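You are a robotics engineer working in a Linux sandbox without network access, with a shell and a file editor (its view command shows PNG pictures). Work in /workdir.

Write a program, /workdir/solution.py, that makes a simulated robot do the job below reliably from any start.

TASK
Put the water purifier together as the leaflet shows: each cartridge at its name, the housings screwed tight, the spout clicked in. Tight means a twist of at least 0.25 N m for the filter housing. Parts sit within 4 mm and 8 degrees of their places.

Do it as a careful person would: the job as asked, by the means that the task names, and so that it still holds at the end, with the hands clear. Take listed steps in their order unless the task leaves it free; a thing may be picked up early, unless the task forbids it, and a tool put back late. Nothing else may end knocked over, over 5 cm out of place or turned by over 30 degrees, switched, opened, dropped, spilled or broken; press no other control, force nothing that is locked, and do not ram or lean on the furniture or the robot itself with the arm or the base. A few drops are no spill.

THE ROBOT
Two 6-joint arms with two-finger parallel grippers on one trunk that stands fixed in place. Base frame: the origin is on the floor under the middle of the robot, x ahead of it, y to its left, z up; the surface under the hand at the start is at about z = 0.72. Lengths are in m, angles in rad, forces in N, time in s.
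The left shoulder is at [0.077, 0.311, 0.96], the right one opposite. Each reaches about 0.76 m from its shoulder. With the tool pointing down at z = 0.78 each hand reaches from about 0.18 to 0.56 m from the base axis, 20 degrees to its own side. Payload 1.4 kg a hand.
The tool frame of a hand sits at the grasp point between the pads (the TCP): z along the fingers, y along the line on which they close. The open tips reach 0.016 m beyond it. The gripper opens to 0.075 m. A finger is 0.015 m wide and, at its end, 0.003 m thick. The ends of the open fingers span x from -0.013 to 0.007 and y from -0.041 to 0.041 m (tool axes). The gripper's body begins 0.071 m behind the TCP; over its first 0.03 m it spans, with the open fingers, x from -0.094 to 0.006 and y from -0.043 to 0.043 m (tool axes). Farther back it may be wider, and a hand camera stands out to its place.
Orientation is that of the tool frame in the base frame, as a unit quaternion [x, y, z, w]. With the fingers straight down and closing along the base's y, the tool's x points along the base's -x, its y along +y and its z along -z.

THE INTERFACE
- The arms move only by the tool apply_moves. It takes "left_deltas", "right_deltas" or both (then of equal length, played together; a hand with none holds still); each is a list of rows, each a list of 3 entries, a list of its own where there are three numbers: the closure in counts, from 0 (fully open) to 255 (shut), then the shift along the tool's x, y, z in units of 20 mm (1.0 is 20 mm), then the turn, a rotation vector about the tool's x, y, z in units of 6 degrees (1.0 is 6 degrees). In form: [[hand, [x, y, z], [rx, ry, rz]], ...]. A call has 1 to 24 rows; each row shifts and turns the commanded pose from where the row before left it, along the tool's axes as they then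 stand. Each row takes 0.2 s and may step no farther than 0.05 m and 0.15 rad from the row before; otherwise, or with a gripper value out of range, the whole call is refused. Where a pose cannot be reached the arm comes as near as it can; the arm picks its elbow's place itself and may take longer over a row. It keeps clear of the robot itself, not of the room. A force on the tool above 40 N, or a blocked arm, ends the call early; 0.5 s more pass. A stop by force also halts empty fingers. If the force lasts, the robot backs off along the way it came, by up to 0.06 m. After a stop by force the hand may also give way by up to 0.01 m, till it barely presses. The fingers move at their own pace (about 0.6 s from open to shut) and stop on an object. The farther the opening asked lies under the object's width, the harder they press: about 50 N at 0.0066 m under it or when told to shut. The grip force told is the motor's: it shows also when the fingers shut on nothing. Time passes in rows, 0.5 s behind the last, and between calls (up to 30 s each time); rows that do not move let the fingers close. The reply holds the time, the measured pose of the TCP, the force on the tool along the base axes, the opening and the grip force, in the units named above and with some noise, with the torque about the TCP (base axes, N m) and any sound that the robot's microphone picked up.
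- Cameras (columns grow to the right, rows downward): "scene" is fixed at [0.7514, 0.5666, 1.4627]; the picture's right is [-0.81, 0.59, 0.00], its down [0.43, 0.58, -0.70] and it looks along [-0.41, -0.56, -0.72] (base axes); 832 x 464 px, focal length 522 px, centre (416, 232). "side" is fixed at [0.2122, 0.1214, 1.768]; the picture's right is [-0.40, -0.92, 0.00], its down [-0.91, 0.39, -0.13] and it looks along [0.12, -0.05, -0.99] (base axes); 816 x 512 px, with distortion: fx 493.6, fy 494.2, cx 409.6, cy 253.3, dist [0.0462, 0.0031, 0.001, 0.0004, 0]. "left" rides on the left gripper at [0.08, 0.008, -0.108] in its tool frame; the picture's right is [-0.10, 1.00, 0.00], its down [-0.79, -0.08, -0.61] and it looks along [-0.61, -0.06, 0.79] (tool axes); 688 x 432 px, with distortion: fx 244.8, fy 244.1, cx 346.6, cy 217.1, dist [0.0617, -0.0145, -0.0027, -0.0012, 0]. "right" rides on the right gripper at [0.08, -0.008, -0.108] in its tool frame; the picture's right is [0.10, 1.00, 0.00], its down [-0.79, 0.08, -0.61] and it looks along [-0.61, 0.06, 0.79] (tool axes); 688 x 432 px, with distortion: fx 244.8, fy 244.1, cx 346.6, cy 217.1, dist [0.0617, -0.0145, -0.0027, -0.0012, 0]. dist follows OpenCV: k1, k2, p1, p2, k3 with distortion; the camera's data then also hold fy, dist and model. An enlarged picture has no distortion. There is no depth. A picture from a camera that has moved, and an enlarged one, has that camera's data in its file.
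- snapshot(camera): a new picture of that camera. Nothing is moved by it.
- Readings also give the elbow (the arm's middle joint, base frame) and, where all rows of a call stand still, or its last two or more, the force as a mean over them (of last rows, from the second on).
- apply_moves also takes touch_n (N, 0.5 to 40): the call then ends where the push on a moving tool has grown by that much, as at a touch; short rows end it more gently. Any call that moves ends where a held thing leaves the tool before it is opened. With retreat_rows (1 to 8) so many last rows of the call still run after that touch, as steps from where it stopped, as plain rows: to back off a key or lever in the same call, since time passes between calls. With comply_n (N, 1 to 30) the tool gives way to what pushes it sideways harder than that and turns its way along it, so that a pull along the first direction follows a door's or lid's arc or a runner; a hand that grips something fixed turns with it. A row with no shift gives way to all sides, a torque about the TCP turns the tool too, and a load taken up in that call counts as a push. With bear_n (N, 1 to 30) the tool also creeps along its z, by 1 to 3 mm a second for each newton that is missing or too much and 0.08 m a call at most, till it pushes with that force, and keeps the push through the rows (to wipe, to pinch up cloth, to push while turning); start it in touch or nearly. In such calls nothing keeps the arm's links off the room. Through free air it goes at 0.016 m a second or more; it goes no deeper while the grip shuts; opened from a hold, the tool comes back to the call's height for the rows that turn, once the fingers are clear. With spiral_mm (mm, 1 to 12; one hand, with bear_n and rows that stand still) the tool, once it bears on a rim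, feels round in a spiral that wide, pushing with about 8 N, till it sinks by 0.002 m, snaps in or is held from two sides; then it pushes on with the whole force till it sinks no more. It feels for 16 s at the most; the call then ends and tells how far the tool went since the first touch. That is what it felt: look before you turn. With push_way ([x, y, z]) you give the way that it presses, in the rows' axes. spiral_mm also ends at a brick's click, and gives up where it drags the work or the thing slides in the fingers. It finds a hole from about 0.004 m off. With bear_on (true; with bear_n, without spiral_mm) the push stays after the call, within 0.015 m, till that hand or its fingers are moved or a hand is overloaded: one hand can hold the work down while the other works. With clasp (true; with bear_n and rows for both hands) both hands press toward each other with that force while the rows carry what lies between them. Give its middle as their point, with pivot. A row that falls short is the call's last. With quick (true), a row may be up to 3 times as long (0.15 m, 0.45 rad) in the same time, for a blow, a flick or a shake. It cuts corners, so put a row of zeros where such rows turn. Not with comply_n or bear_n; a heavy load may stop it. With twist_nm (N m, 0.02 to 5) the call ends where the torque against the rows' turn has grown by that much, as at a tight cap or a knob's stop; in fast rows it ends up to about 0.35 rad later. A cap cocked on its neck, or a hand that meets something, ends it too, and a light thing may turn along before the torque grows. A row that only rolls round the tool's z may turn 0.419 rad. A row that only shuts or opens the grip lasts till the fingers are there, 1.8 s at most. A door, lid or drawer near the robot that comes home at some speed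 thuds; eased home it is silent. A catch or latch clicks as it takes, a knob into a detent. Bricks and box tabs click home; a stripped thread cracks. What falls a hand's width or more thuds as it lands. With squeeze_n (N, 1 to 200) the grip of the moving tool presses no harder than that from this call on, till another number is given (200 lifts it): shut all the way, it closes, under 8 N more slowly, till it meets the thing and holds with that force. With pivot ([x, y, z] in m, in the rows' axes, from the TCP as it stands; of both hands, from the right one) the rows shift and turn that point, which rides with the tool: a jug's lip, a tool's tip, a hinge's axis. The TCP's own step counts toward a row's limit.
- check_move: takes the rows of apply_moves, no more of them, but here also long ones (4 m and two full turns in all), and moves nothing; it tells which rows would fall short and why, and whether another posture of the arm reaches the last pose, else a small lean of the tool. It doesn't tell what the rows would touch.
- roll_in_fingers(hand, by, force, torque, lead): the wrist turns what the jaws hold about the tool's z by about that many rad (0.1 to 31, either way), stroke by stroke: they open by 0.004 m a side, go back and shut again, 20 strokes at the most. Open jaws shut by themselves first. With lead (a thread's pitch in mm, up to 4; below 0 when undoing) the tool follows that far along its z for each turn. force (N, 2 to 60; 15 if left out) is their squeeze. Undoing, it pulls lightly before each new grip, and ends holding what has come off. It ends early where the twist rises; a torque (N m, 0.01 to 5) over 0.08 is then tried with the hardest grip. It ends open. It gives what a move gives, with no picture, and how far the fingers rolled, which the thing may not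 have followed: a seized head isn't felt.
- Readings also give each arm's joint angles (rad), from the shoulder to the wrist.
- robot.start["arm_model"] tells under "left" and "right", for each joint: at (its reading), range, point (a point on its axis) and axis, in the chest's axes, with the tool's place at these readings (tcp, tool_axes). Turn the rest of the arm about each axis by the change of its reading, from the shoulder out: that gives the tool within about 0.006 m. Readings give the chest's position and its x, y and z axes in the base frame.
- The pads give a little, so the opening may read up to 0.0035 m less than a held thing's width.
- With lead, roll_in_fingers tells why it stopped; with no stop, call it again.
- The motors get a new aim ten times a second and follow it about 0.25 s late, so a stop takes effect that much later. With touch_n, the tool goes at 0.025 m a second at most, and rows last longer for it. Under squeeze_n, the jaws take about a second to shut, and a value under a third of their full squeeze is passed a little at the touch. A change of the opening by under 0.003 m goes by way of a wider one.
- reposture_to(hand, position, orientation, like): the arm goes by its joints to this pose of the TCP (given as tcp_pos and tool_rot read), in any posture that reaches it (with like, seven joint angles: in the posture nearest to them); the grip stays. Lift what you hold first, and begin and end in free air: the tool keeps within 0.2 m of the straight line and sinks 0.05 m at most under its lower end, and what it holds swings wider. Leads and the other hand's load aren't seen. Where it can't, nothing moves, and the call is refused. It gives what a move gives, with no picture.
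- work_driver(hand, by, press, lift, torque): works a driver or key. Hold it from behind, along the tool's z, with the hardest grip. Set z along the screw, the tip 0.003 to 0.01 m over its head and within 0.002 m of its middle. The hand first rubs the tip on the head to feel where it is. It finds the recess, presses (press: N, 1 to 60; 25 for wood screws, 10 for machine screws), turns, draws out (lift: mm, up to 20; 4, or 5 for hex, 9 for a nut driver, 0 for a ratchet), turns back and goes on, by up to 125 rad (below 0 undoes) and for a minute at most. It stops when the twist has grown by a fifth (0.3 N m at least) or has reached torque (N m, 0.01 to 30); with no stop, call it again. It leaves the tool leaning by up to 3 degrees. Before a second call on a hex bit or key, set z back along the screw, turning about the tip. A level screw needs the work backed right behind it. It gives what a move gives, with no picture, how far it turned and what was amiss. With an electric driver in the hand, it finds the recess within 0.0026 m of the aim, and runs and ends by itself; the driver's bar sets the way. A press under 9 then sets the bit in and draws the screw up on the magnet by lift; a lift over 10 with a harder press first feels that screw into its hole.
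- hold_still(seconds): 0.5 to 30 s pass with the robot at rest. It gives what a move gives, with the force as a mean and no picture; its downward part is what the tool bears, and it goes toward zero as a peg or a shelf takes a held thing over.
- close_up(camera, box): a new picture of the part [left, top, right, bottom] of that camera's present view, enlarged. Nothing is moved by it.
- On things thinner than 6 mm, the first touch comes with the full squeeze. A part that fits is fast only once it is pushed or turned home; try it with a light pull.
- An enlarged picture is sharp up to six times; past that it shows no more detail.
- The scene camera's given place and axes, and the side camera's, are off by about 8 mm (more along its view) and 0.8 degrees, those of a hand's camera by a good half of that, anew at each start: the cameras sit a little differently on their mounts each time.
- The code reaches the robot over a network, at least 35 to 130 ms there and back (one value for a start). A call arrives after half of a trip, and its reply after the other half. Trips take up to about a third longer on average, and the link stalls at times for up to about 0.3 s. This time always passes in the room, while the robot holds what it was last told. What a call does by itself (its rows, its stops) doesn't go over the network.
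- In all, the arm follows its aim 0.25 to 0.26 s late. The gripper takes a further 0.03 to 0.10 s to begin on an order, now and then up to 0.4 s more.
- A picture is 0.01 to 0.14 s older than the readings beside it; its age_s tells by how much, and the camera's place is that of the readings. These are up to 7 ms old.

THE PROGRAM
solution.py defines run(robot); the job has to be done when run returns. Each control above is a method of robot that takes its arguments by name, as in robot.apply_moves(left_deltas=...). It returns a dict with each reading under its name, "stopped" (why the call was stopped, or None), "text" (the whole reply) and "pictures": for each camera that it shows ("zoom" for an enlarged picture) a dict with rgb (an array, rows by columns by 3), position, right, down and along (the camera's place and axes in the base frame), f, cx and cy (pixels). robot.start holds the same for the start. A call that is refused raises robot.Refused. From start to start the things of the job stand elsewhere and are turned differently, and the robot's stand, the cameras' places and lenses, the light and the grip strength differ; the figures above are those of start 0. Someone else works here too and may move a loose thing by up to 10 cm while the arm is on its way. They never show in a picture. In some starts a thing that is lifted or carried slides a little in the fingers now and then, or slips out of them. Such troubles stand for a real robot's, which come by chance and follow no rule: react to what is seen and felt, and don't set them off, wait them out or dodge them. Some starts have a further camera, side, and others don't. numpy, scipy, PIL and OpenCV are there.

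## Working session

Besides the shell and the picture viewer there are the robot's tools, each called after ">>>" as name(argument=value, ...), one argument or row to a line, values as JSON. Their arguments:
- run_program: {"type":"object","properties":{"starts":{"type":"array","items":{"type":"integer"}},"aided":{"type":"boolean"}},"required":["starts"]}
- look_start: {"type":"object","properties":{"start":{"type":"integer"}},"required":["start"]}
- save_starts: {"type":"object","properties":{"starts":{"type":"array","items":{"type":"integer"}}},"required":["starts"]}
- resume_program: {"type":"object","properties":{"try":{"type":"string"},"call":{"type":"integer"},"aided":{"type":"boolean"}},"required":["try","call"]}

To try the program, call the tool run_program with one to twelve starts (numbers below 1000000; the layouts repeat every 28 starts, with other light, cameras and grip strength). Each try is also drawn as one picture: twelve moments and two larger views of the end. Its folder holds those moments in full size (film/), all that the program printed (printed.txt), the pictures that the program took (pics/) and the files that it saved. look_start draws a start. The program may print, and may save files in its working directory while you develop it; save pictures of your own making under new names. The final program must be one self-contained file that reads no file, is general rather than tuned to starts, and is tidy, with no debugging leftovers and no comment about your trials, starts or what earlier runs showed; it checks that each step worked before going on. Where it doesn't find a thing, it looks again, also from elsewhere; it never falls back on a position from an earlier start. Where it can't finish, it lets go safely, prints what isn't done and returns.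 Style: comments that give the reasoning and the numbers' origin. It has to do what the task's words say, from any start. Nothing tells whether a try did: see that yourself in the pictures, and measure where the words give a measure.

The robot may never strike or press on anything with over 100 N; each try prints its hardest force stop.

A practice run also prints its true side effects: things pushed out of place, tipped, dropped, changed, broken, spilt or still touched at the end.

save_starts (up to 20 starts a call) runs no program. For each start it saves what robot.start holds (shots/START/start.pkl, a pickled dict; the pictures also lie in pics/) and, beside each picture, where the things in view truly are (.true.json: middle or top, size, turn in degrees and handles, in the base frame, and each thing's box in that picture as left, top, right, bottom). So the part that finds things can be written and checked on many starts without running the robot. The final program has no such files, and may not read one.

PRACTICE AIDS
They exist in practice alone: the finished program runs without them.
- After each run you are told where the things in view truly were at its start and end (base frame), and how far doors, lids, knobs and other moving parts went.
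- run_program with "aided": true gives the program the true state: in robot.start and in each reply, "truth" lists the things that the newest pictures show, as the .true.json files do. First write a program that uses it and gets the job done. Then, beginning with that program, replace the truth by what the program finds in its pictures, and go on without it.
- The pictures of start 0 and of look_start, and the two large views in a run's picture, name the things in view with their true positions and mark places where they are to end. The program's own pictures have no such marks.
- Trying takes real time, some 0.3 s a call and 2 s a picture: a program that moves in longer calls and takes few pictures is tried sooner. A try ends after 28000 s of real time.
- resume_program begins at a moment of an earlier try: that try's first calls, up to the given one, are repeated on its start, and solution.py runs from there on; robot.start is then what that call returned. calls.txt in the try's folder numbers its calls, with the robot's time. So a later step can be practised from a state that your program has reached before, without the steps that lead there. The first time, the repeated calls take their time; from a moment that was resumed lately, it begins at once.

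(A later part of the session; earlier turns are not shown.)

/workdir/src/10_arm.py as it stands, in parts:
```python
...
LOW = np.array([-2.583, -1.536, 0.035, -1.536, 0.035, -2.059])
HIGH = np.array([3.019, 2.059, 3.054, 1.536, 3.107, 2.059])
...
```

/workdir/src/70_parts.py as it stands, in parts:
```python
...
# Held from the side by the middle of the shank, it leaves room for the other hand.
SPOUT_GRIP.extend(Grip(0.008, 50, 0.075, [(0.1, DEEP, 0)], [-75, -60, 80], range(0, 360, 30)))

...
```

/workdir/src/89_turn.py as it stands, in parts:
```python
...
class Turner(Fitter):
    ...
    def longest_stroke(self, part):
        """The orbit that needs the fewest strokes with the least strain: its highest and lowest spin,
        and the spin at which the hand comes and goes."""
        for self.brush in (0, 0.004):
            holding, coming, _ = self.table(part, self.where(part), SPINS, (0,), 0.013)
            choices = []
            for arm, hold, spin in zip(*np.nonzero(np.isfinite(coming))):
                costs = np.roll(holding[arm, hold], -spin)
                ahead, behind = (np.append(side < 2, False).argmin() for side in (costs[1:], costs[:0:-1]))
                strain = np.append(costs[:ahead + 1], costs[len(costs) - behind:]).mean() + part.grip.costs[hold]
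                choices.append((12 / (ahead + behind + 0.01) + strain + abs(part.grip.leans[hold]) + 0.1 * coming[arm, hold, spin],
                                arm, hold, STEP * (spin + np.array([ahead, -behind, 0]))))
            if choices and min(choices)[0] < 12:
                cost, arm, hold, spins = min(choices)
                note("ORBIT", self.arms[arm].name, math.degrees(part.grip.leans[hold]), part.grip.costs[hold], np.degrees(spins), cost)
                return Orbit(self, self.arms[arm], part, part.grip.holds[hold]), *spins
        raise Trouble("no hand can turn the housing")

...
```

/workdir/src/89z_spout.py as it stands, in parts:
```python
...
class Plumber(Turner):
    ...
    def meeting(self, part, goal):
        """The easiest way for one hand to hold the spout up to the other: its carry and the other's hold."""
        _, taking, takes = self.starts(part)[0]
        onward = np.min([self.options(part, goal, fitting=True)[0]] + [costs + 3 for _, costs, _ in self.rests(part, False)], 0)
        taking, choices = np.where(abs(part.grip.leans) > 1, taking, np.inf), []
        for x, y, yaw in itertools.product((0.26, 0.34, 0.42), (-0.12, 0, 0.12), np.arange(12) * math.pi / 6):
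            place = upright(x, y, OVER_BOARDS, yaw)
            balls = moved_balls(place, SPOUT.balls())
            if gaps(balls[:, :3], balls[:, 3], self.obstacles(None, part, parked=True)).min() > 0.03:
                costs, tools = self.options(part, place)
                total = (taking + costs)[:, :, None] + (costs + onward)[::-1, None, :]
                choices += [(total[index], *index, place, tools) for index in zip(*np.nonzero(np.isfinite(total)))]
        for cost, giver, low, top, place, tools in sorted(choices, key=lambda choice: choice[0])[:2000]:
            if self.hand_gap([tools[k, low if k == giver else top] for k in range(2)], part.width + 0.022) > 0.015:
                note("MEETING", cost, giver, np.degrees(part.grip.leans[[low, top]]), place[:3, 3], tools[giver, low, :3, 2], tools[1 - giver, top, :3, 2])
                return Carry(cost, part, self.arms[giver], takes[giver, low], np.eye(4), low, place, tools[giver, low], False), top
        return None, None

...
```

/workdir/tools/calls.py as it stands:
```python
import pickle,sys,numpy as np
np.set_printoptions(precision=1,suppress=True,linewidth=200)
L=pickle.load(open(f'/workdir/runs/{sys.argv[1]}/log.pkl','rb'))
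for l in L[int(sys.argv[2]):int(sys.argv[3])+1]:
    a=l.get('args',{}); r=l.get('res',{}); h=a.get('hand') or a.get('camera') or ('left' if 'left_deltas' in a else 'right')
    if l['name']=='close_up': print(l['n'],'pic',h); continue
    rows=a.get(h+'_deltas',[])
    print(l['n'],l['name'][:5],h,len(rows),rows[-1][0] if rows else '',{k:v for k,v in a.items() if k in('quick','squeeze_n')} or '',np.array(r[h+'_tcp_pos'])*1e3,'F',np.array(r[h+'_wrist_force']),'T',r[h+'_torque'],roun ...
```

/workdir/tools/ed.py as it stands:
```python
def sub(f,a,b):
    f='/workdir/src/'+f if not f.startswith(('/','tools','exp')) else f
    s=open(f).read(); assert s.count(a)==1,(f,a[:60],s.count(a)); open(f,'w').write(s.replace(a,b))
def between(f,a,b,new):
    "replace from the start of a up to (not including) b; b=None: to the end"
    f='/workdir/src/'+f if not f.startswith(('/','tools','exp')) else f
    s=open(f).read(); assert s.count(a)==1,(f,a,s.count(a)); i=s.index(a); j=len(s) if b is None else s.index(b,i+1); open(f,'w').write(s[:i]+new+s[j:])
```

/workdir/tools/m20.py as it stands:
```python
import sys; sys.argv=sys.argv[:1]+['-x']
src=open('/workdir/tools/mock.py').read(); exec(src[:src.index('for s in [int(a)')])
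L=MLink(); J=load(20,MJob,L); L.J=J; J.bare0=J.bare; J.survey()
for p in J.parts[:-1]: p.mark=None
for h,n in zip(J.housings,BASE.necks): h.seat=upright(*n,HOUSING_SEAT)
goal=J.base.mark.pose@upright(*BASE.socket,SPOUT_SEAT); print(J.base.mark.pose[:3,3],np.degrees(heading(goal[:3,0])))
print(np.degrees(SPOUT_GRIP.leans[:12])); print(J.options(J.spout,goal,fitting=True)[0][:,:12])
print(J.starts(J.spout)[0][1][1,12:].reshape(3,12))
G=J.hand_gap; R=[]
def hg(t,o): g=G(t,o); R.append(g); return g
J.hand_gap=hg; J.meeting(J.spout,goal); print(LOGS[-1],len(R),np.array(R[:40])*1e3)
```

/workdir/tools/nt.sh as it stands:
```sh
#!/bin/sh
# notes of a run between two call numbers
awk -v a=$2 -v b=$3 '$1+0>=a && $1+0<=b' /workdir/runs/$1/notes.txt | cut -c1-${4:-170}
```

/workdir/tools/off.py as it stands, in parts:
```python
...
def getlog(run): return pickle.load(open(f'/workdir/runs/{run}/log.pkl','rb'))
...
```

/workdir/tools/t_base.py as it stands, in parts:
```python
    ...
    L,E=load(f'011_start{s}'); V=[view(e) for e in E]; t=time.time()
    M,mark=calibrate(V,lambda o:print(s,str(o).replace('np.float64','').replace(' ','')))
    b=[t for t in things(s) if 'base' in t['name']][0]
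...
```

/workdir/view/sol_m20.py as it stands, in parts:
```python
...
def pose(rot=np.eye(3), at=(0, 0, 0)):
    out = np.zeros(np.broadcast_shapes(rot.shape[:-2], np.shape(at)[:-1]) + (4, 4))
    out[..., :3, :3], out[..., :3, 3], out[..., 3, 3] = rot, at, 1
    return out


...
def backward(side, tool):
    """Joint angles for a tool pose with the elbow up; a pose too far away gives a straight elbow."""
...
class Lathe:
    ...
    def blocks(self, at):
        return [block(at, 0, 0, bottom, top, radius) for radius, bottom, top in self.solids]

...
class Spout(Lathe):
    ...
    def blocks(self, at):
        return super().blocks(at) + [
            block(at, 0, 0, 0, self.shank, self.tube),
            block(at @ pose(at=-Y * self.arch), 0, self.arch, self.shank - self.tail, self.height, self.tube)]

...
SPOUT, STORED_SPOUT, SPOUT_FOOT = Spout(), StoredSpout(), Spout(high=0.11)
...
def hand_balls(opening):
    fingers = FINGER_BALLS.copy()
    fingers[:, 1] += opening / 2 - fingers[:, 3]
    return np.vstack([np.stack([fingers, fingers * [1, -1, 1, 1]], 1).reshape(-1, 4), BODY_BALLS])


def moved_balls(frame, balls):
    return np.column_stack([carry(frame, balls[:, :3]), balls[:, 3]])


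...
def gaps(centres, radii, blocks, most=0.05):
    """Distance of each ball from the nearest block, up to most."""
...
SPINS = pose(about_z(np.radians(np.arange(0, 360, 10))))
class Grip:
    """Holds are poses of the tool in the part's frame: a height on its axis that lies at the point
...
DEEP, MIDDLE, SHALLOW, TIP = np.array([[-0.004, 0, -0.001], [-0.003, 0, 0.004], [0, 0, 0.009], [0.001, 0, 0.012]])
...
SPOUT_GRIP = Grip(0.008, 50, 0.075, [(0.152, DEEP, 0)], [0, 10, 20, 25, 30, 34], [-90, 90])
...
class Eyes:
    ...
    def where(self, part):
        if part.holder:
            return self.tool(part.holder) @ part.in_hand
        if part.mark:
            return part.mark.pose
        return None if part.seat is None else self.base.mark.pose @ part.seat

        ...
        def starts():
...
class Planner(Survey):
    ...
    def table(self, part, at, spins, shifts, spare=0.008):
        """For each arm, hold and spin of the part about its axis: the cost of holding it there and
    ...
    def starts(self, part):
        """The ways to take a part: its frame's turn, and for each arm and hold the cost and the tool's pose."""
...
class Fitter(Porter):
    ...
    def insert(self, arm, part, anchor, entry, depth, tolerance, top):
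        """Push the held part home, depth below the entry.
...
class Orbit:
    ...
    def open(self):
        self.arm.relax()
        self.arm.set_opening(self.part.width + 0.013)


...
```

```bash
cd /workdir; export OMP_NUM_THREADS=1; cat >> tools/m20.py <<'E'
B=hand_balls(.03)
def gap(a,b):
    S=[]
    for t in (a,b): S.append(np.vstack([moved_balls(t@pose(at=-Z*d),B) for d in (0,.037,.075)]))
    return (np.linalg.norm(S[0][:,None,:3]-S[1][:,:3],axis=2)-S[0][:,None,3]-S[1][:,3]).min()
for h,lean in ((.11,-90),(.1,-80),(.09,-75),(.08,-65),(.07,-55),(.1,85),(.08,70)):
    g=Grip(.008,50,.075,[(h,DEEP,0)],[lean],range(0,360,15)); J.spout.grip=g; c=J.starts(J.spout)[0][1][1]
    print(h,lean,[(15*k,round(c[k],1),round(gap(g.holds[k],SPOUT_GRIP.holds[6])*1e3),round(gap(g.holds[k],SPOUT_GRIP.holds[7])*1e3),round(1e3*gaps(*(lambda b:(b[:,:3],b[:,3]))(moved_balls(g.holds[k],B)[10:]),SPOUT.blocks(np.eye(4))).min())) for k in np.flatnonzero(np.isfinite(c))])
E
python3 tools/m20.py | tail -7 | sed 's/np.int64//g; s/np.float64//g'
```

```text
0.11 -90 []
0.1 -80 [((330), (1.0), 22, 22, 36)]
0.09 -75 [((195), (1.1), 18, 16, 35), ((330), (0.8), 16, 14, 35)]
0.08 -65 [((195), (0.7), -3, -4, 33), ((330), (0.6), -2, -6, 28)]
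0.07 -55 [((195), (0.5), -26, -23, 13), ((210), (1.0), -23, -28, 9), ((330), (0.5), -23, -28, 9), ((345), (0.6), -26, -23, 13)]
0.1 85 [((135), (1.5), 5, 5, -2)]
0.08 70 [((45), (0.5), 2, -3, -15), ((60), (0.4), 2, -4, -25), ((75), (0.4), 3, -26, -20), ((90), (0.4), 5, -21, -7), ((105), (0.4), 3, -26, -20), ((120), (0.4), 2, -4, -25), ((135), (0.6), 2, -3, -15), ((150), (0.7), -1, -1, -5)]
```

```bash
cd /workdir; export OMP_NUM_THREADS=1; python3 - <<'E'
import sys; sys.path.insert(0,'tools')
from ed import *
sub('70_parts.py','[(0.1, DEEP, 0)], [-75, -60, 80], range(0, 360, 30)))','[(0.09, DEEP, 0)], [-76, -72], range(0, 360, 10)))')
sub('89z_spout.py','part.width + 0.022) > 0.015:','part.width + 0.022) > 0.01:')
sub('tools/m20.py','.reshape(3,12)','.reshape(2,36)')
E
python3 tools/m20.py | head -11 | cut -c1-220; sh tools/nt.sh 035_start17 510 532 150 | grep -v surprise | head -40; python3 tools/calls.py 035_start17 517 530 | cut -c1-170
```

```text
[0.57 0.09 0.72] 95.72833169931751
[ 0.  0. 10. 10. 20. 20. 25. 25. 30. 30. 34. 34.]
[[ inf  inf  inf  inf 0.26  inf 0.7   inf 2.71  inf 6.21  inf]
 [ inf  inf  inf  inf  inf  inf  inf  inf  inf  inf  inf  inf]]
[[ inf  inf  inf  inf  inf  inf  inf  inf  inf  inf  inf  inf  inf  inf  inf  inf  inf  inf  inf  inf 1.11  inf  inf  inf  inf  inf  inf  inf  inf  inf  inf  inf  inf 0.84  inf  inf]
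 [ inf  inf  inf  inf  inf  inf  inf  inf  inf  inf  inf  inf  inf  inf  inf  inf  inf  inf  inf  inf 0.85  inf  inf  inf  inf  inf  inf  inf  inf  inf  inf  inf  inf 0.71  inf  inf]]
MEETING 2.042 1 [-72.  20.] [0.34  0.    0.785] [-0.325  0.894 -0.309] [ 0.342  0.    -0.94 ] 2 [ 6.46 10.14]
0.11 -90 []
0.1 -80 [(np.int64(330), np.float64(1.0), 22, 22, 36)]
0.09 -75 [(np.int64(195), np.float64(1.1), 18, 16, 35), (np.int64(330), np.float64(0.8), 16, 14, 35)]
0.08 -65 [(np.int64(195), np.float64(0.7), -3, -4, 33), (np.int64(330), np.float64(0.6), -2, -6, 28)]
512 observe base (0.96 26)
515 settle [ 0.7 -1.3 -0.2] -> [-0.8  1.6  1. ] [0.505 0.208 0.215] 1
517 observe base (0.89 24)
518 gripped housing 0.0507 27.4
519 turn 123.1 [-0.08  0.17  0.11] [8.2 6.1 3.2] 0.0505
520 turn 53.24 [ 0.37 -0.63 -0.11] [-13.3 -10.7  11.1] 0.0514
522 STROKE 150.1 False
525 observe base None
526 gripped housing 0.0512 26.6
527 turn 123 [-0.04  0.09  0.13] [6.8 4.5 0.2] 0.0503
528 turn 53.69 [ 0.26 -0.79 -0.08] [-18.4 -15.9  11.2] 0.0511
529 STOPPED apply_moves stopped in row 2 (right hand): the force on the tool passed its limit at 40 N (the readings are from after the stop); the comm
531 TROUBLE stopped in row 2 (right hand): the force on the tool passed its limit at 40 N (the readings are from after the stop); the commanded pose i
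531 wall 889 robot 819
531 ===== tighten the housing at neck 1 793
517 pic right
518 apply right 2 255 {'squeeze_n': 30} [488.2  32.8 877.9] F [-7.  -4.3  0.4] T [-0.15, 0.25, 0.04] 50.7  
519 apply right 19 255  [478.8  34.3 879.2] F [8.2 6.1 3.2] T [-0.08, 0.17, 0.11] 50.5  
520 apply right 19 255  [499.2  52.8 897.4] F [-13.3 -10.7  11.1] T [0.37, -0.63, -0.11] 51.4  
521 apply right 2 255  [494.1  47.3 881. ] F [-2.4 -2.2 -1.6] T [0.13, -0.22, -0.11] 50.9  
522 apply right 2 37 {'squeeze_n': 200} [495.4  47.7 882.6] F [6.9 5.  0.4] T [-0.1, 0.04, 0.03] 64.8  
523 apply right 24 37  [486.3  35.  881.4] F [-6.3 -3.5 -1.2] T [-0.02, -0.08, -0.07] 64.8  
524 apply right 10 37  [494.4  36.6 875.2] F [-7.5 -4.1 -3.2] T [-0.04, -0.06, -0.06] 64.8  
525 pic right
526 apply right 2 255 {'squeeze_n': 30} [497.5  38.6 876.4] F [1.9 1.6 1.8] T [-0.12, 0.13, 0.01] 51.2  
527 apply right 19 255  [484.4  36.4 876. ] F [6.8 4.5 0.2] T [-0.04, 0.09, 0.13] 50.3  
528 apply right 19 255  [511.1  61.8 912.1] F [-18.4 -15.9  11.2] T [0.26, -0.79, -0.08] 51.1  
529 apply right 2 255  [494.5  43.6 870.3] F [-6.1 -2.2  0.7] T [0.16, -0.28, -0.09] 50.6  stopped in row 2 (right hand): the force on the tool passed 
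530 repos left 0   [ 299.   408.8 1012. ] F [-0.2 -0.7  0.2] T [0.01, -0.03, -0.03] 26.0  
```

```bash
cd /workdir; export OMP_NUM_THREADS=1; grep -h "ORBIT" runs/035_start17/notes.txt; cat > tools/j17.py <<'E'
exec(open('/workdir/tools/off.py').read())
L=getlog('035_start17'); print(LOW,HIGH)
for n in range(516,530):
    l=L[n]
    if 'right_joint angles' in l.get('res',{}): print(n,l['name'],l['res']['right_joint angles'],l['res']['time_s'],[x for x in l['res']['text'].split('\n') if not x.startswith(('left','right','chest','time'))][:3])
E
python3 tools/j17.py | cut -c1-330; sed -n 1,95p src/10_arm.py
```

```text
509 ORBIT right 20 0 [200.  50. 130.] 1.583
631 ORBIT left 30 0 [130. -10.  60.] 1.655
755 ORBIT right 10 0 [230.  10. 120.] 1.048
[-2.58 -1.54  0.04 -1.54  0.04 -2.06] [3.02 2.06 3.05 1.54 3.11 2.06]
516 apply_moves [0.632, 1.044, 0.0, 0.667, 1.227, 1.22, -1.311] 757.6 []
518 apply_moves [0.628, 1.051, 0.0, 0.649, 1.223, 1.218, -1.319] 759.5 []
519 apply_moves [0.674, 0.862, 0.0, 1.018, 0.817, 1.588, 0.061] 763.9 []
520 apply_moves [0.709, 1.122, 0.0, 0.449, 1.274, 1.923, 1.302] 768.4 []
521 apply_moves [0.71, 1.138, 0.0, 0.471, 1.281, 1.934, 1.292] 769.4 []
522 apply_moves [0.709, 1.127, 0.0, 0.487, 1.265, 1.934, 1.29] 770.7 []
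523 apply_moves [0.642, 0.934, 0.0, 0.867, 0.97, 1.312, -0.757] 776.4 []
524 apply_moves [0.628, 1.114, 0.0, 0.539, 1.264, 1.223, -1.306] 779.0 []
526 apply_moves [0.627, 1.117, 0.0, 0.529, 1.257, 1.218, -1.311] 780.8 []
527 apply_moves [0.672, 0.867, 0.0, 1.025, 0.782, 1.59, 0.059] 785.3 []
528 apply_moves [0.712, 1.121, 0.0, 0.414, 1.236, 1.943, 1.293] 790.0 []
529 apply_moves [0.712, 1.152, 0.0, 0.485, 1.271, 1.957, 1.269] 791.2 ['stops so far: 1, the hardest at 40 N', 'stopped in row 2 (right hand): the force on the tool passed its limit at 40 N (the readings are from after the stop); the commanded pose is now the measured one']
# ---------------------------------------------------------------- the arms
# Link lengths and joint ranges are those of robot.start["arm_model"]. The joints are: swing,
# shoulder, elbow, wrist pitch, wrist yaw, roll (the third of the seven readings is a dummy).

SIDE = {"left": 1, "right": -1}
LOW = np.array([-2.583, -1.536, 0.035, -1.536, 0.035, -2.059])
HIGH = np.array([3.019, 2.059, 3.054, 1.536, 3.107, 2.059])
UPPER_ARM, FOREARM, WRIST_LINK = 0.264, np.array([0.245, 0, 0.06]), 0.074
WRIST_TO_TCP = np.array([0.044, 0, 0.1663])
TOOL_AT_REST = about_y(math.pi / 2)
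# A joint acts as a spring (N m/rad, from its lag under a known load) with dry friction: it comes
# to rest about this far (rad) behind its aim, and farther for each N m that it bears.
STIFFNESS = np.array([80.0, 80, 80, 10, 10, 10])
FRICTION_LAG = np.array([0.006, 0.0075, 0.0065, 0.017, 0.016, 0.014])
LOAD_LAG = np.array([0, 0.0023, 0.0023, 0.008, 0, 0])
FULL_OPENING = 0.075


def shoulder(side):
    return np.array([0.06, 0.3 * side, 0.96])


def forward(side, q):
    """Tool pose, and a point on and the direction of each joint's axis."""
    q = np.moveaxis(q, -1, 0)
    swung, pitch = about_z(-side * q[0]), q[1] + q[2] - math.pi / 2
    top = shoulder(side) + 0.02 * swung[..., 0]
    elbow = top + (swung @ about_y(q[1]))[..., 2] * UPPER_ARM
    cuff = elbow + swung @ about_y(pitch) @ FOREARM
    bent = swung @ about_y(pitch + q[3])
    wrist = cuff + WRIST_LINK * bent[..., 0]
    turned = bent @ about_z(side * (q[4] - math.pi / 2))
    rot = turned @ about_x(-side * q[5]) @ TOOL_AT_REST
    across = swung[..., 1]
    return (pose(rot, wrist + rot @ WRIST_TO_TCP),
            np.stack([top - 0.02 * swung[..., 0], top, elbow, cuff, wrist, wrist], -2),
            np.stack([-side * swung[..., 2], across, across, across, side * bent[..., 2], -side * turned[..., 0]], -2))


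def backward(side, tool):
    """Joint angles for a tool pose with the elbow up; a pose too far away gives a straight elbow."""
    x, y, z = np.moveaxis(carry(tool, -WRIST_TO_TCP) - shoulder(side), -1, 0)
    swung = np.arctan2(y, x)
    local = about_z(-swung) @ tool[..., :3, :3] @ TOOL_AT_REST.T
    yaw = np.arcsin(np.clip(local[..., 1, 0], -1, 1))
    pitch, roll = np.arctan2(-local[..., 2, 0], local[..., 0, 0]), np.arctan2(-local[..., 1, 2], local[..., 1, 1])
    out, up = np.hypot(x, y) - 0.02 - WRIST_LINK * np.cos(pitch), z + WRIST_LINK * np.sin(pitch)
    fore = length(FOREARM)
    bend = np.arccos(np.clip((out * out + up * up - UPPER_ARM ** 2 - fore ** 2) / (2 * UPPER_ARM * fore), -1, 1))
    lift = np.arctan2(out, up) - np.arctan2(fore * np.sin(bend), UPPER_ARM + fore * np.cos(bend))
    elbow = bend + math.atan2(FOREARM[2], FOREARM[0])
    return np.stack([-side * swung, lift, elbow, pitch - lift - elbow + math.pi / 2,
                     math.pi / 2 + side * yaw, -side * roll], -1)


def jacobian(side, q, point=None):
    """Turn (rows 0 to 2) and shift (rows 3 to 5) of a point on the tool for each joint."""
    tool, origins, axes = forward(side, q)
    point = tool[:3, 3] if point is None else point
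    return np.vstack([axes.T, cross(axes, point - origins).T])


def gravity_torque(side, q):
    """From rough link masses (kg); what is fitted to it makes up for their error."""
    tool, origins, axes = forward(side, q)
    centres = np.concatenate([(origins[..., 1:5, :] + origins[..., 2:6, :]) / 2, carry(tool, [[-0.04, 0, -0.11]])], -2)
    masses = np.array([1.2, 1.0, 0.45, 0.4, 0.6]) * (np.arange(1, 6) >= np.arange(6)[:, None])
    levers = masses @ centres - masses.sum(1)[:, None] * origins
    return (cross(levers, -9.81 * Z) * axes).sum(-1)


def leeway(q):
    """Distance (rad) to the nearest joint limit; a nearly straight elbow counts as one."""
    return np.minimum(np.minimum(q - LOW, HIGH - q).min(-1), q[..., 2] - 0.45)


class Arm:
    """Moves one arm by joint angles, leading each joint by its friction lag."""

    def __init__(self, link, name):
        self.link, self.name, self.side = link, name, SIDE[name]
        self.closure = 0
        self.aim = self.q
        self.lag_up, self.lag_down = FRICTION_LAG.copy(), -FRICTION_LAG
        self.pulse_boost = np.zeros((2, 6))
        link.arms.append(self)

    def reading(self, what):
        return self.link.readings[self.name + "_" + what]

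    @property
    def opening(self):
        return self.reading("opening")

    @property
```

```bash
cd /workdir; export OMP_NUM_THREADS=1; python3 - <<'E'
import sys; sys.path.insert(0,'tools')
from ed import *
sub('89_turn.py','''        for self.brush in (0, 0.004):
            holding, coming, _ = self.table(part, self.where(part), SPINS, (0,), 0.013)
''','''        for self.brush, bend in ((0, 0.75), (0.004, 0.6)):
            holding, coming, tools = self.table(part, self.where(part), SPINS, (0,), 0.013)
            # With its elbow nearly straight, the arm strays from its aim and shoves the base.
            straight = np.array([backward(arm.side, tools)[..., 2] < bend for arm in self.arms])
            holding[straight] = coming[straight] = np.inf
''')
E
(python3 tools/mock.py 0 1 30 3 4 5 6 35 8 9 38 11 40 13 > view/m1.txt 2>&1 &) ; python3 tools/mock.py 14 15 16 17 18 19 20 21 22 23 24 25 > view/m2.txt 2>&1; sleep 25; cat view/m1.txt view/m2.txt | grep -v "PORCH\|put together" | sed 's/max cost.*brush/brush/' | cut -c1-120 | paste -sd' ' | sed 's/ \([0-9]* cpu\)/\n\1/g; s/  */ /g; s/rows [0-9]* calls [0-9]* pics [0-9]*//g'; sh tools/nt.sh 035_start15 340 480 130 | grep "=====\|TROUBLE\|SITS\|examine seal\|STOPPED\|PLAN\|SOUND" | head -40
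```

```text
0 cpu 10 time 1033  PLAN spout 3.051 right 25 False [0.437 0.016 0.752] -20 1 0 PLAN spout 0.566 left 20 True [0.437 0.016 0.752] 0 1 0 plans 14 brush [] orbits ['0.8052', '0.8654', '0.867']
1 cpu 14 time 1102  PLAN spout 1.163 right 25 True [ 0.439 -0.086 0.752] 0 1 0 plans 16 brush [] orbits ['0.7739', '0.8524', '1.042']
30 cpu 10 time 1044  PLAN spout 3.166 right 25 False [ 0.264 -0.004 0.752] -130 1 0 PLAN spout 0.8031 right 10 True [ 0.264 -0.004 0.752] 0 1 0 plans 14 brush [] orbits ['1.598', '1.042', '0.8794']
3 cpu 16 time 1114  PLAN spout 4.12 right 25 False [ 0.335 -0.012 0.752] 100 1 0 PLAN spout 1.194 left 25 True [ 0.335 -0.012 0.752] 0 1 0 plans 16 brush [] orbits ['2.179', '1.552', '0.9413']
4 cpu 11 time 1032  PLAN spout 1.108 right 25 True [ 0.462 -0.258 0.752] 0 1 0 plans 15 brush [] orbits ['0.9778', '0.8737', '0.8415']
5 cpu 10 time 1018  PLAN spout 2.842 right 25 False [0.289 0.093 0.752] -130 1 0 PLAN spout 0.5503 left 10 True [0.289 0.093 0.752] 0 1 0 plans 14 brush [] orbits ['1.432', '0.9788', '0.878']
6 cpu 11 time 1007  PLAN spout 1.041 right 25 True [ 0.489 -0.055 0.752] 0 1 0 plans 14 brush [] orbits ['1.411', '1.056', '0.8806']
35 cpu 11 time 1043  PLAN spout 1.075 right 25 True [ 0.433 -0.178 0.752] 0 1 0 plans 14 brush [] orbits ['0.8394', '0.9146', '0.8655']
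8 cpu 14 time 1042  PLAN spout 1.044 right 25 True [ 0.441 -0.029 0.752] 0 1 0 plans 15 brush [] orbits ['0.8858', '0.8706', '0.8406']
9 cpu 10 time 1057  PLAN spout 3.057 right 25 False [ 0.349 -0.09 0.752] 50 1 0 PLAN spout 0.6111 right 10 True [ 0.349 -0.09 0.752] 0 1 0 plans 14 brush [] orbits ['1.957', '1.128', '0.8853']
38 cpu 17 time 1073  PLAN spout 3.202 right 25 True [0.491 0.03 0.752] 0 1 0 plans 16 brush [] orbits ['0.9825', '0.8936', '0.8635']
11 cpu 9 time 1033  PLAN spout 1.061 right 25 True [ 0.407 -0.266 0.752] 0 1 0 plans 14 brush [] orbits ['0.865', '0.87', '0.8406']
40 cpu 22 time 1153  PLAN spout 1.032 right 25 True [ 0.517 -0.247 0.752] 0 1 0 plans 17 brush [] orbits ['1.932', '1.364', '0.9903']
13 cpu 14 time 1098  PLAN spout 2.81 right 25 False [0.356 0.104 0.752] -110 1 0 PLAN spout 0.519 left 10 True [0.356 0.104 0.752] 0 1 0 plans 16 brush [] orbits ['0.7889', '0.8906', '0.8456']
14 cpu 18 time 1123  PLAN spout 2.969 right 25 False [0.401 0.059 0.752] -110 1 0 PLAN spout 0.6299 left 20 True [0.401 0.059 0.752] 0 1 0 plans 16 brush [] orbits ['1', '0.9031', '0.8543']
15 cpu 14 time 1142  PLAN spout 14.8 right 34 False [0.48 0.041 0.752] -110 1 0 PLAN spout 4.036 left 30 True [0.48 0.041 0.752] 0 1 0 plans 16 brush ['0.004'] orbits ['1.935', '1.818', '1.709']
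16 cpu 8 time 973  PLAN spout 7.55 right 34 True [ 0.542 -0.034 0.752] 0 1 0 plans 13 brush [] orbits ['1.388', '1.013', '0.8682']
17 cpu 14 time 1055  PLAN spout 1.059 right 25 True [ 0.496 -0.213 0.752] 0 1 0 plans 15 brush [] orbits ['1.598', '1.034', '0.8694']
18 cpu 12 time 1070  PLAN spout 1.195 right 25 True [ 0.425 -0.07 0.752] 0 1 0 plans 15 brush [] orbits ['0.77', '0.851', '0.9458']
19 cpu 24 time 1146  PLAN spout 8.51 right 25 False [ 0.487 -0.041 0.752] 20 1 0 PLAN spout 3.375 left 30 True [ 0.487 -0.041 0.752] 0 1 0 plans 16 brush [] orbits ['2.153', '1.964', '1.779']
20 cpu 16 time 1135  PLAN spout 0.2556 left 20 True [0.53 0.211 0.752] 0 1 0 plans 14 brush [] orbits ['2.352', '2.004', '1.67']
21 cpu 10 time 1032  PLAN spout 1.348 right 25 True [ 0.256 -0.068 0.752] 0 1 0 plans 14 brush [] orbits ['0.8562', '0.8361', '0.8196']
22 cpu 11 time 1023  PLAN spout 1.112 right 25 True [ 0.426 -0.242 0.752] 0 1 0 plans 14 brush [] orbits ['0.8467', '0.8709', '0.8401']
23 cpu 8 time 984  PLAN spout 1.042 right 25 True [ 0.476 -0.188 0.752] 0 1 0 plans 13 brush [] orbits ['1.155', '1.067', '0.9015']
24 cpu 10 time 1058  PLAN spout 1.023 right 25 True [ 0.527 -0.194 0.752] 0 1 0 plans 14 brush [] orbits ['1.68', '1.522', '1.048']
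25 cpu 12 time 1116  PLAN spout 6.954 right 34 True [ 0.622 -0.173 0.752] 0 1 0 plans 14 brush [] orbits ['2.014', '2.055', '1.947']
343 PLAN seal ring 1.734 left 40 True [ 0.537 -0.086  0.766] 0 1 0
347 TROUBLE the seal ring is not where it was
347 ===== fit the seal ring at neck 2 588.6
366 examine seal ring ((0.9229 5 0 0)) 5 [0.456 0.22  0.738] [0. 0. 1.]
393 examine seal ring ((0.9666 5 0 0)) 5 [0.456 0.22  0.738] [0. 0. 1.]
393 PLAN seal ring 1.797 left 40 True [ 0.537 -0.086  0.766] 0 1 0
424 examine seal ring ((0.9998 1 0 0) (0.9998 1 8 -45) (0.9998 1 8 -90) (0.9998 1 8 135)) 1 [ 0.536 -0.083  0.752] [0. 0. 1.]
424 SITS seal ring [0.279 0.401 0.343] [-0.16 -0.23] -101.4
424 SITS seal ring [0.279 0.401 0.343] [-0.16 -0.23] -101.4
424 ===== fit the seal ring at neck 1 704.8
424 PLAN seal ring 5.405 left 40 False [0.36 0.   0.72] -104 1 0
427 TROUBLE the seal ring is not where it was
427 ===== fit the seal ring at neck 1 712.1
446 examine seal ring ((0.9904 4 0 0) (0.9735 4 8 45) (0.9709 4 8 0) (0.9791 4 8 -45)) 4 [ 0.536 -0.084  0.752] [0. 0. 1.]
448 PLAN seal ring 1.78 right 20 True [ 0.556 -0.166  0.766] 0 1 0
```

```bash
cd /workdir; sh tools/nt.sh 035_start15 427 470 140 | grep -v "surprise\|travel\|arch\|observe" | head -30; cat src/84_survey.py
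```

```text
427 TROUBLE the seal ring is not where it was
427 wall 741 robot 632
427 ===== fit the seal ring at neck 1 712.1
446 leaflet 0.7092 [ 0.704 -0.032  0.72 ] -1.571
446 candidate seal ring (1.164 1.139 0.8121)
446 examine seal ring ((0.9904 4 0 0) (0.9735 4 8 45) (0.9709 4 8 0) (0.9791 4 8 -45)) 4 [ 0.536 -0.084  0.752] [0. 0. 1.]
446 candidate mineral cartridge (1.594 0.8692)
446 examine mineral cartridge ((0.8868 5 0 0) (0 0 90 -90)) 5 [0.364 0.384 0.774] [0. 0. 1.]
446 candidate carbon cartridge (1.473 1.089 0.868 0.8515)
446 examine carbon cartridge ((0.9316 4 0 0) (0.3919 2 90 -135) (0.3387 2 90 -15)) 4 [0.668 0.304 0.774] [0. 0. 1.]
446 candidate housing (1.526 1.331 1.254 0.9408)
446 examine housing ((0.8367 5 0 0)) 5 [ 0.364 -0.312  0.79 ] [0. 0. 1.]
446 candidate housing (1.331 1.254 0.9408 0.9309)
446 examine housing ((0.8222 5 0 0)) 5 [ 0.52  -0.364  0.79 ] [0. 0. 1.]
446 candidate housing (1.254 0.9408)
446 examine housing ((0.885 4 0 0)) 4 [ 0.636 -0.316  0.79 ] [0. 0. 1.]
446 leaflet 0.7117 [ 0.704 -0.032  0.72 ] -1.571
446 candidate end plug (1.335 1.333 0.9891 0.8365)
446 examine end plug ((0.9997 5 0 0) (0.6184 4 117 -30) (0.7735 5 53 -30) (0.5145 3 53 120)) 5 [ 0.404 -0.052  0.738] [0. 0. 1.]
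446 candidate end plug (1.333 0.9891 0.8365)
446 examine end plug ((0.9997 5 0 0) (0.7863 5 117 -150) (0.8332 5 117 180) (0.8619 5 53 180)) 5 [0.44  0.128 0.738] [0. 0. 1.]
446 candidate end plug (0.9891 0.8365)
446 examine end plug ((0.9997 5 0 0) (0.8643 5 53 180) (0.8116 5 117 60) (0.4541 3 117 90)) 5 [0.404 0.052 0.738] [0. 0. 1.]
446 candidate sediment cartridge (1.409 0.9966 0.9537 0.8202)
446 examine sediment cartridge ((0.8477 5 0 0)) 5 [0.476 0.38  0.774] [0. 0. 1.]
446 candidate spout (1.245 1.051 1.021 1.001)
446 examine spout ((0.8781 5 1 -90)) 5 [ 0.388 -0.403  0.853] [ 0.    -0.023  1.   ]
448 examine spout ((0.8667 5 1 -90)) 5 [ 0.388 -0.403  0.853] [ 0.    -0.023  1.   ]
448 PLAN seal ring 1.78 right 20 True [ 0.556 -0.166  0.766] 0 1 0
458 settle [0.1 0.7 3.3] -> [-0.7  3.4  4. ] [-0.012 -0.07   0.242] 5


# ---------------------------------------------------------------- surveying the table

TOUR = np.array([(50, 0.33, -45), (0, 0.22, 0), (-5, 0.4, -65), (-40, 0.27, 0), (-35, 0.42, 70)])
LOOKOUTS = list(itertools.product(range(-60, 61, 15), (0.2, 0.27, 0.34, 0.41), range(-80, 81, 20)))


class Survey(Hands):
    """Finds the base and the parts by looking from above with both hands."""

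    def tour(self):
        """Pictures from six lookouts of each hand; every tour takes somewhat different ones."""
        stops = list(TOUR + np.array([8, -0.015, 12]) * (0, 1, -1)[self.tours % 3])
        views = []
        # The hands go opposite ways round, so that they never meet in the middle.
        for pair in zip(stops + [PARKED], stops[::-1] + [PARKED]):
            aims = {}
            for arm, stop in zip(self.arms, pair):
                # At the outset a hand may be low, with nothing known of what stands near it.
                path = [] if self.tours or views else [arm.q - [0, 0.17, 0, -0.1, 0, 0]]
                arm.ask_opening(FULL_OPENING)
                aims[arm] = arm.lead(path + [backward(arm.side, lookout(arm.side, *stop))], 0.04)
            self.link.play({arm: own + own[-1:] * 2 for arm, own in aims.items()})
            views += [self.picture(arm) for arm in self.arms]
        self.tours += 1
        return views

    def peer(self, points, earlier=()):
        """An enlarged picture of some points, from the lookout that is nearest and most unlike the earlier views."""
        middle = points.mean(0)
        sights = [unit(middle - self.chart.camera(view)[:3, 3]) for view in earlier]
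        choices = []
        for arm in self.arms:
            lens, tools = self.lenses[arm], np.array([lookout(arm.side, *stop) for stop in LOOKOUTS])
            cameras = tools @ self.chart.on_hand(lens)
            local = carry(inverse(cameras), points)
            # The fingers fill the lower half of the picture.
            outside = np.maximum(abs(lens.pixels(local) / lens.size - [0.5, 0.26]) - [0.33, 0.2], 0).sum(2).mean(1)
            sight = middle - cameras[:, :3, 3]
            unlike = np.min([np.full(len(tools), 0.7)] + [np.linalg.norm(unit(sight) - old, axis=1) for old in sights], 0)
            costs = np.linalg.norm(sight, axis=1) - 0.3 * unlike + 3 * outside
            costs[leeway(self.chart.joints(arm.side, tools)) < 0.1] = np.inf
            choices.append((costs.min(), arm, tools[costs.argmin()]))
        _, arm, tool = min(choices, key=lambda choice: choice[0])
        self.make_room(arm)
        self.travel(arm, tool)
        return self.picture(arm, widened(points, 0.03))

    def find_fingers(self, views):
        """The fingers show where each camera sits on its hand; in the mean of a tour only they are sharp."""
        found = {}
        for arm in self.arms:
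            own = [view for view in views if view.arm is arm]
            mean, shape, given = copy.copy(own[0]), Fingers(own[0].opening), inverse(own[0].mount)
            mean.rgb = np.uint8(np.exp(sum(LOG[view.rgb] for view in own) / len(own)) - 11.5)
            # A camera is off most along its view, and at a wrong distance only one finger can be matched.
            starts = [mean.slide(shape, shifted(given, unit(given[:3, 3]) * depth), 0.015, (), 24)
                      for depth in np.linspace(-0.02, 0.02, 9)]
            sighting = mean.fit(shape, max(starts, key=lambda start: start[1])[0], spread_of(0.005, 0.008), (), (6, 4, 3, 2, 2))
            if sighting is None or sighting.support < 0.8:
                return False
            found[arm.side] = (own[0], sighting)
        self.chart.fingers = found
        for view in views:
            view.hide_hand(found[view.arm.side][1].pose, 0.0015)
        return True

    def trace_base(self, views):
        """Sightings of a base whose necks are covered, near where it was."""
        fitted = sorted((part for part in self.parts if part.seat is not None and not part.holder), key=lambda part: part.colour)
        if not fitted:
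            return []
        tried = []
        for at in Votes(views, [self.chart.camera(view) for view in views]).base_places(self.base.mark.pose, fitted):
            found = [(view, self.sight_mark(view, self.base, resting(BASE, at, 0.008))) for view in views]
            found = [(view, sighting) for view, sighting in found if sighting and sighting.support > 0.75]
            tried.append((sum(sighting.count for _, sighting in found), found))
        count, found = max(tried, key=lambda one: one[0])
        return found if count > 30 + 10 * len(views) else []

    def find_base(self, views):
        """Look for the base where it was, and else everywhere. Returns whether it was seen."""
        seen = self.base.mark and sum(self.observe(view, self.base) for view in views) > len(views) // 4
        if not seen:
            found = self.trace_base(views) or [(view, search_base(view, self.chart.camera(view))) for view in views]
            found = [(view, sighting, self.chart.camera(view) @ sighting.pose) for view, sighting in found if sighting]
            if not found:
                return False
            # A view of one end alone can get the base the wrong way round; the fullest one decides.
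            best = max(found, key=lambda one: one[1].count)[2]
            self.base.mark = resting(BASE, best, 1)
            for view, sighting, at in found:
                if at[:3, 0] @ best[:3, 0] > 0.9 and length((at - best)[:3, 3]) < 0.12:
                    self.chart.add(view, self.base.mark, sighting)
        self.chart.solve(3)
        return True

    def plainest(self, views, part, at, most):
        """The views that show a part at this pose largest, with a weight and the screens of each."""
        found = []
        for view in views:
            local = inverse(self.chart.camera(view)) @ at
            points = carry(local, part.shape.balls()[:, :3])
            found.append((view.shows(view.pixels(points)).mean() ** 2 * view.f / max(points[:, 2].mean(), 0.05), view, local))
        found.sort(key=lambda one: -one[0])
        return [(weight, view, self.screens(view, part, local)) for weight, view, local in found[:most] if weight > 300]

    def agreement(self, shown, part, at):
        """How well the part's outline meets edges in these views, from -1 to 1."""
        scores = [weight * view.slide(part.shape, inverse(self.chart.camera(view)) @ at, 0.012, screens)[1]
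                  for weight, view, screens in shown]
        return sum(scores) / (sum(weight for weight, *_ in shown) + 200)

    def vacant(self, part, at):
        balls = moved_balls(at, part.shape.balls())
        blocks = self.fixtures + [one for other, where in self.known(part) for one in other.shape.blocks(where)]
        return gaps(balls[:, :3], balls[:, 3], blocks).min() > -0.012

    def examine(self, views, part, poses):
        """Of these poses, the one that the views bear out best: the share of its outline that was
        found, a landmark for it, and the sightings."""
        shown = self.plainest(views, part, poses[0], 5)
        # A fit finds few of the chrome arch's edges, so the rough agreement tells the spout's heading better.
        tried, most = [], 1 if part is self.spout else 4
        unlike = 0.1 if part.shape is RING else 0.5
        for at in sorted(poses, key=lambda at: -self.agreement(shown[:5 - most // 2], part, at) - stands(at)):
            if len(tried) < most and all(length(difference(at, mark.pose)[:3]) > unlike for _, mark, _ in tried):
                mark = resting(part.shape, at, 0.006)
                fits = [(weight, view, self.sight_mark(view, part, mark)) for weight, view, _ in shown]
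                share = sum(weight * fit.support for weight, _, fit in fits if fit) / (sum(one[0] for one in shown) + 1)
                tried.append((share, mark, [(view, fit) for _, view, fit in fits if fit]))
        note("examine", part.name, [(one[0], len(one[2]), round(math.degrees(math.acos(min(1, one[1].pose[2, 2])))), round(math.degrees(heading(one[1].pose[:3, 0])))) for one in tried], len(shown), carry(poses[0], part.shape.middle), poses[0][:3, 2])
        # Most parts stand, so it takes clear evidence to believe that one has tipped over.
        return max(tried, key=lambda one: one[0] + 0.08 * stands(one[1].pose))

    def homed(self, view, part, at):
        """Colour may misplace a part by 0.03 m and a lying one by 25 degrees. Of such poses on the
        table, the one whose outline this view shows best."""
        camera, middle = self.chart.camera(view), carry(at, part.shape.middle)
        screens = self.screens(view, part, inverse(camera) @ at)
        turned = about_axis(middle, at, np.linspace(-0.48, 0.48, 13)) if abs(at[2, 2]) < 0.9 else [at]
        slid, _ = max((view.slide(part.shape, inverse(camera) @ one, 0.03, screens, 16) for one in turned), key=lambda one: one[1])
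        sight = carry(camera @ slid, part.shape.middle) - camera[:3, 3]
        return shifted(camera @ slid, sight * ((middle - camera[:3, 3])[2] / sight[2] - 1))

    def confirm(self, views, part, places):
        """Check a place by its edges, with closer looks while there is doubt."""
        at, close = places[0][1], []
        poses = part.rivals(at)
        poses += [other for _, other in places[1:4] if length((other - at)[:3, 3]) < 0.1 and abs(other[2, 2] - at[2, 2]) > 0.5]
        while True:
            share, mark, fits = self.examine(views + close, part, poses)
            # From afar other things pass for the chrome spout, and a standing plug for a tipped one.
            tricky = part is self.spout or part.shape is PLUG and not stands(mark.pose)
            enough = len(close) == 2 or len(fits) > 2 - len(close) and (close or not tricky)
            if enough and share > (0.75, part.shape.plain - 0.1, 0.55)[len(close)]:
                part.mark = mark
                for view, fit in fits:
                    self.chart.add(view, mark, fit)
                return
            if len(close) == 2 or close and not any(view in close for view, _ in fits) and share < 0.3:
                return
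            points = np.vstack([corners(part.shape, rival) for rival in part.rivals(mark.pose)[::4]])
            close.append(self.peer(points, close + [view for view, _ in fits[:2]]))
            if part is not self.spout:
                poses += part.rivals(self.homed(close[-1], part, mark.pose))

    def locate(self, views, votes, alike):
        """Find parts of one kind: colour says where they may be, edges confirm it."""
        kind = alike[0]
        places = [(score, at) for score, at in votes.candidates(kind.shape, kind.colour, kind.stances(24), 120)
                  if score > 0.18 and self.vacant(kind, at)]
        # The white cartridge's sides may take on the wood's colour, so weak places get their chance too.
        places = [(score + self.agreement(self.plainest(views, kind, at, 3), kind, at), at)
                  for score, at in places[:40] if score > (0.35 if kind.colour == "white" else 0.5) * places[0][0]]
        places.sort(key=lambda place: -place[0])
        for _ in range(len(alike) + 3):
            part = next((part for part in alike if not part.mark), None)
            places = [place for place in places if part and place[0] > 0.6 and self.vacant(part, place[1])]
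            if not places:
                break
            note("candidate", part.name, [place[0] for place in places[:4]])
            self.confirm(views, part, places)
            places = places[1:]
        self.chart.solve(2)

    def missing(self):
        return [part for part in self.parts if self.where(part) is None]

    def take_stock(self, views):
        """Find the leaflet, the parts that are missing and the bare table in these views."""
        # Each kind that is found improves the calibration for the fainter ones after it.
        for colours in (("red", "green", "black", "blue"), ("yellow", "white", "chrome")):
            votes = Votes(views, [self.chart.camera(view) for view in views])
            facing = [upright(0, 0, TABLE, yaw) for yaw in np.radians(np.arange(-120, -59, 3))]
            [(score, at)] = votes.candidates(LEAFLET, "ink", facing, 1)
            note("leaflet", score, at[:3, 3], heading(at[:3, 0]))
            self.fixtures = LEAFLET.blocks(at) if score > 0.5 else self.fixtures
            for colour in colours:
                alike = [part for part in self.missing() if part.colour == colour]
                if alike:
                    self.locate(views, votes, alike)
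        self.bare = votes.bare_table()

    def survey(self):
        """Find the base and all that lies about; with something missing, look again from elsewhere."""
        views = []
        for attempt in range(3):
            for arm in self.arms:
                if self.tours:
                    self.park(arm)
            fresh = self.tour()
            views += fresh
            if not attempt:
                for part in self.parts:
                    part.mark = None
            if (self.chart.fingers or self.find_fingers(views)) and self.find_base(fresh):
                self.take_stock(views)
                if not self.missing():
                    break
        for view in views:
            view.forget()
        if not self.base.mark:
            raise Trouble("the base is not to be seen")
```

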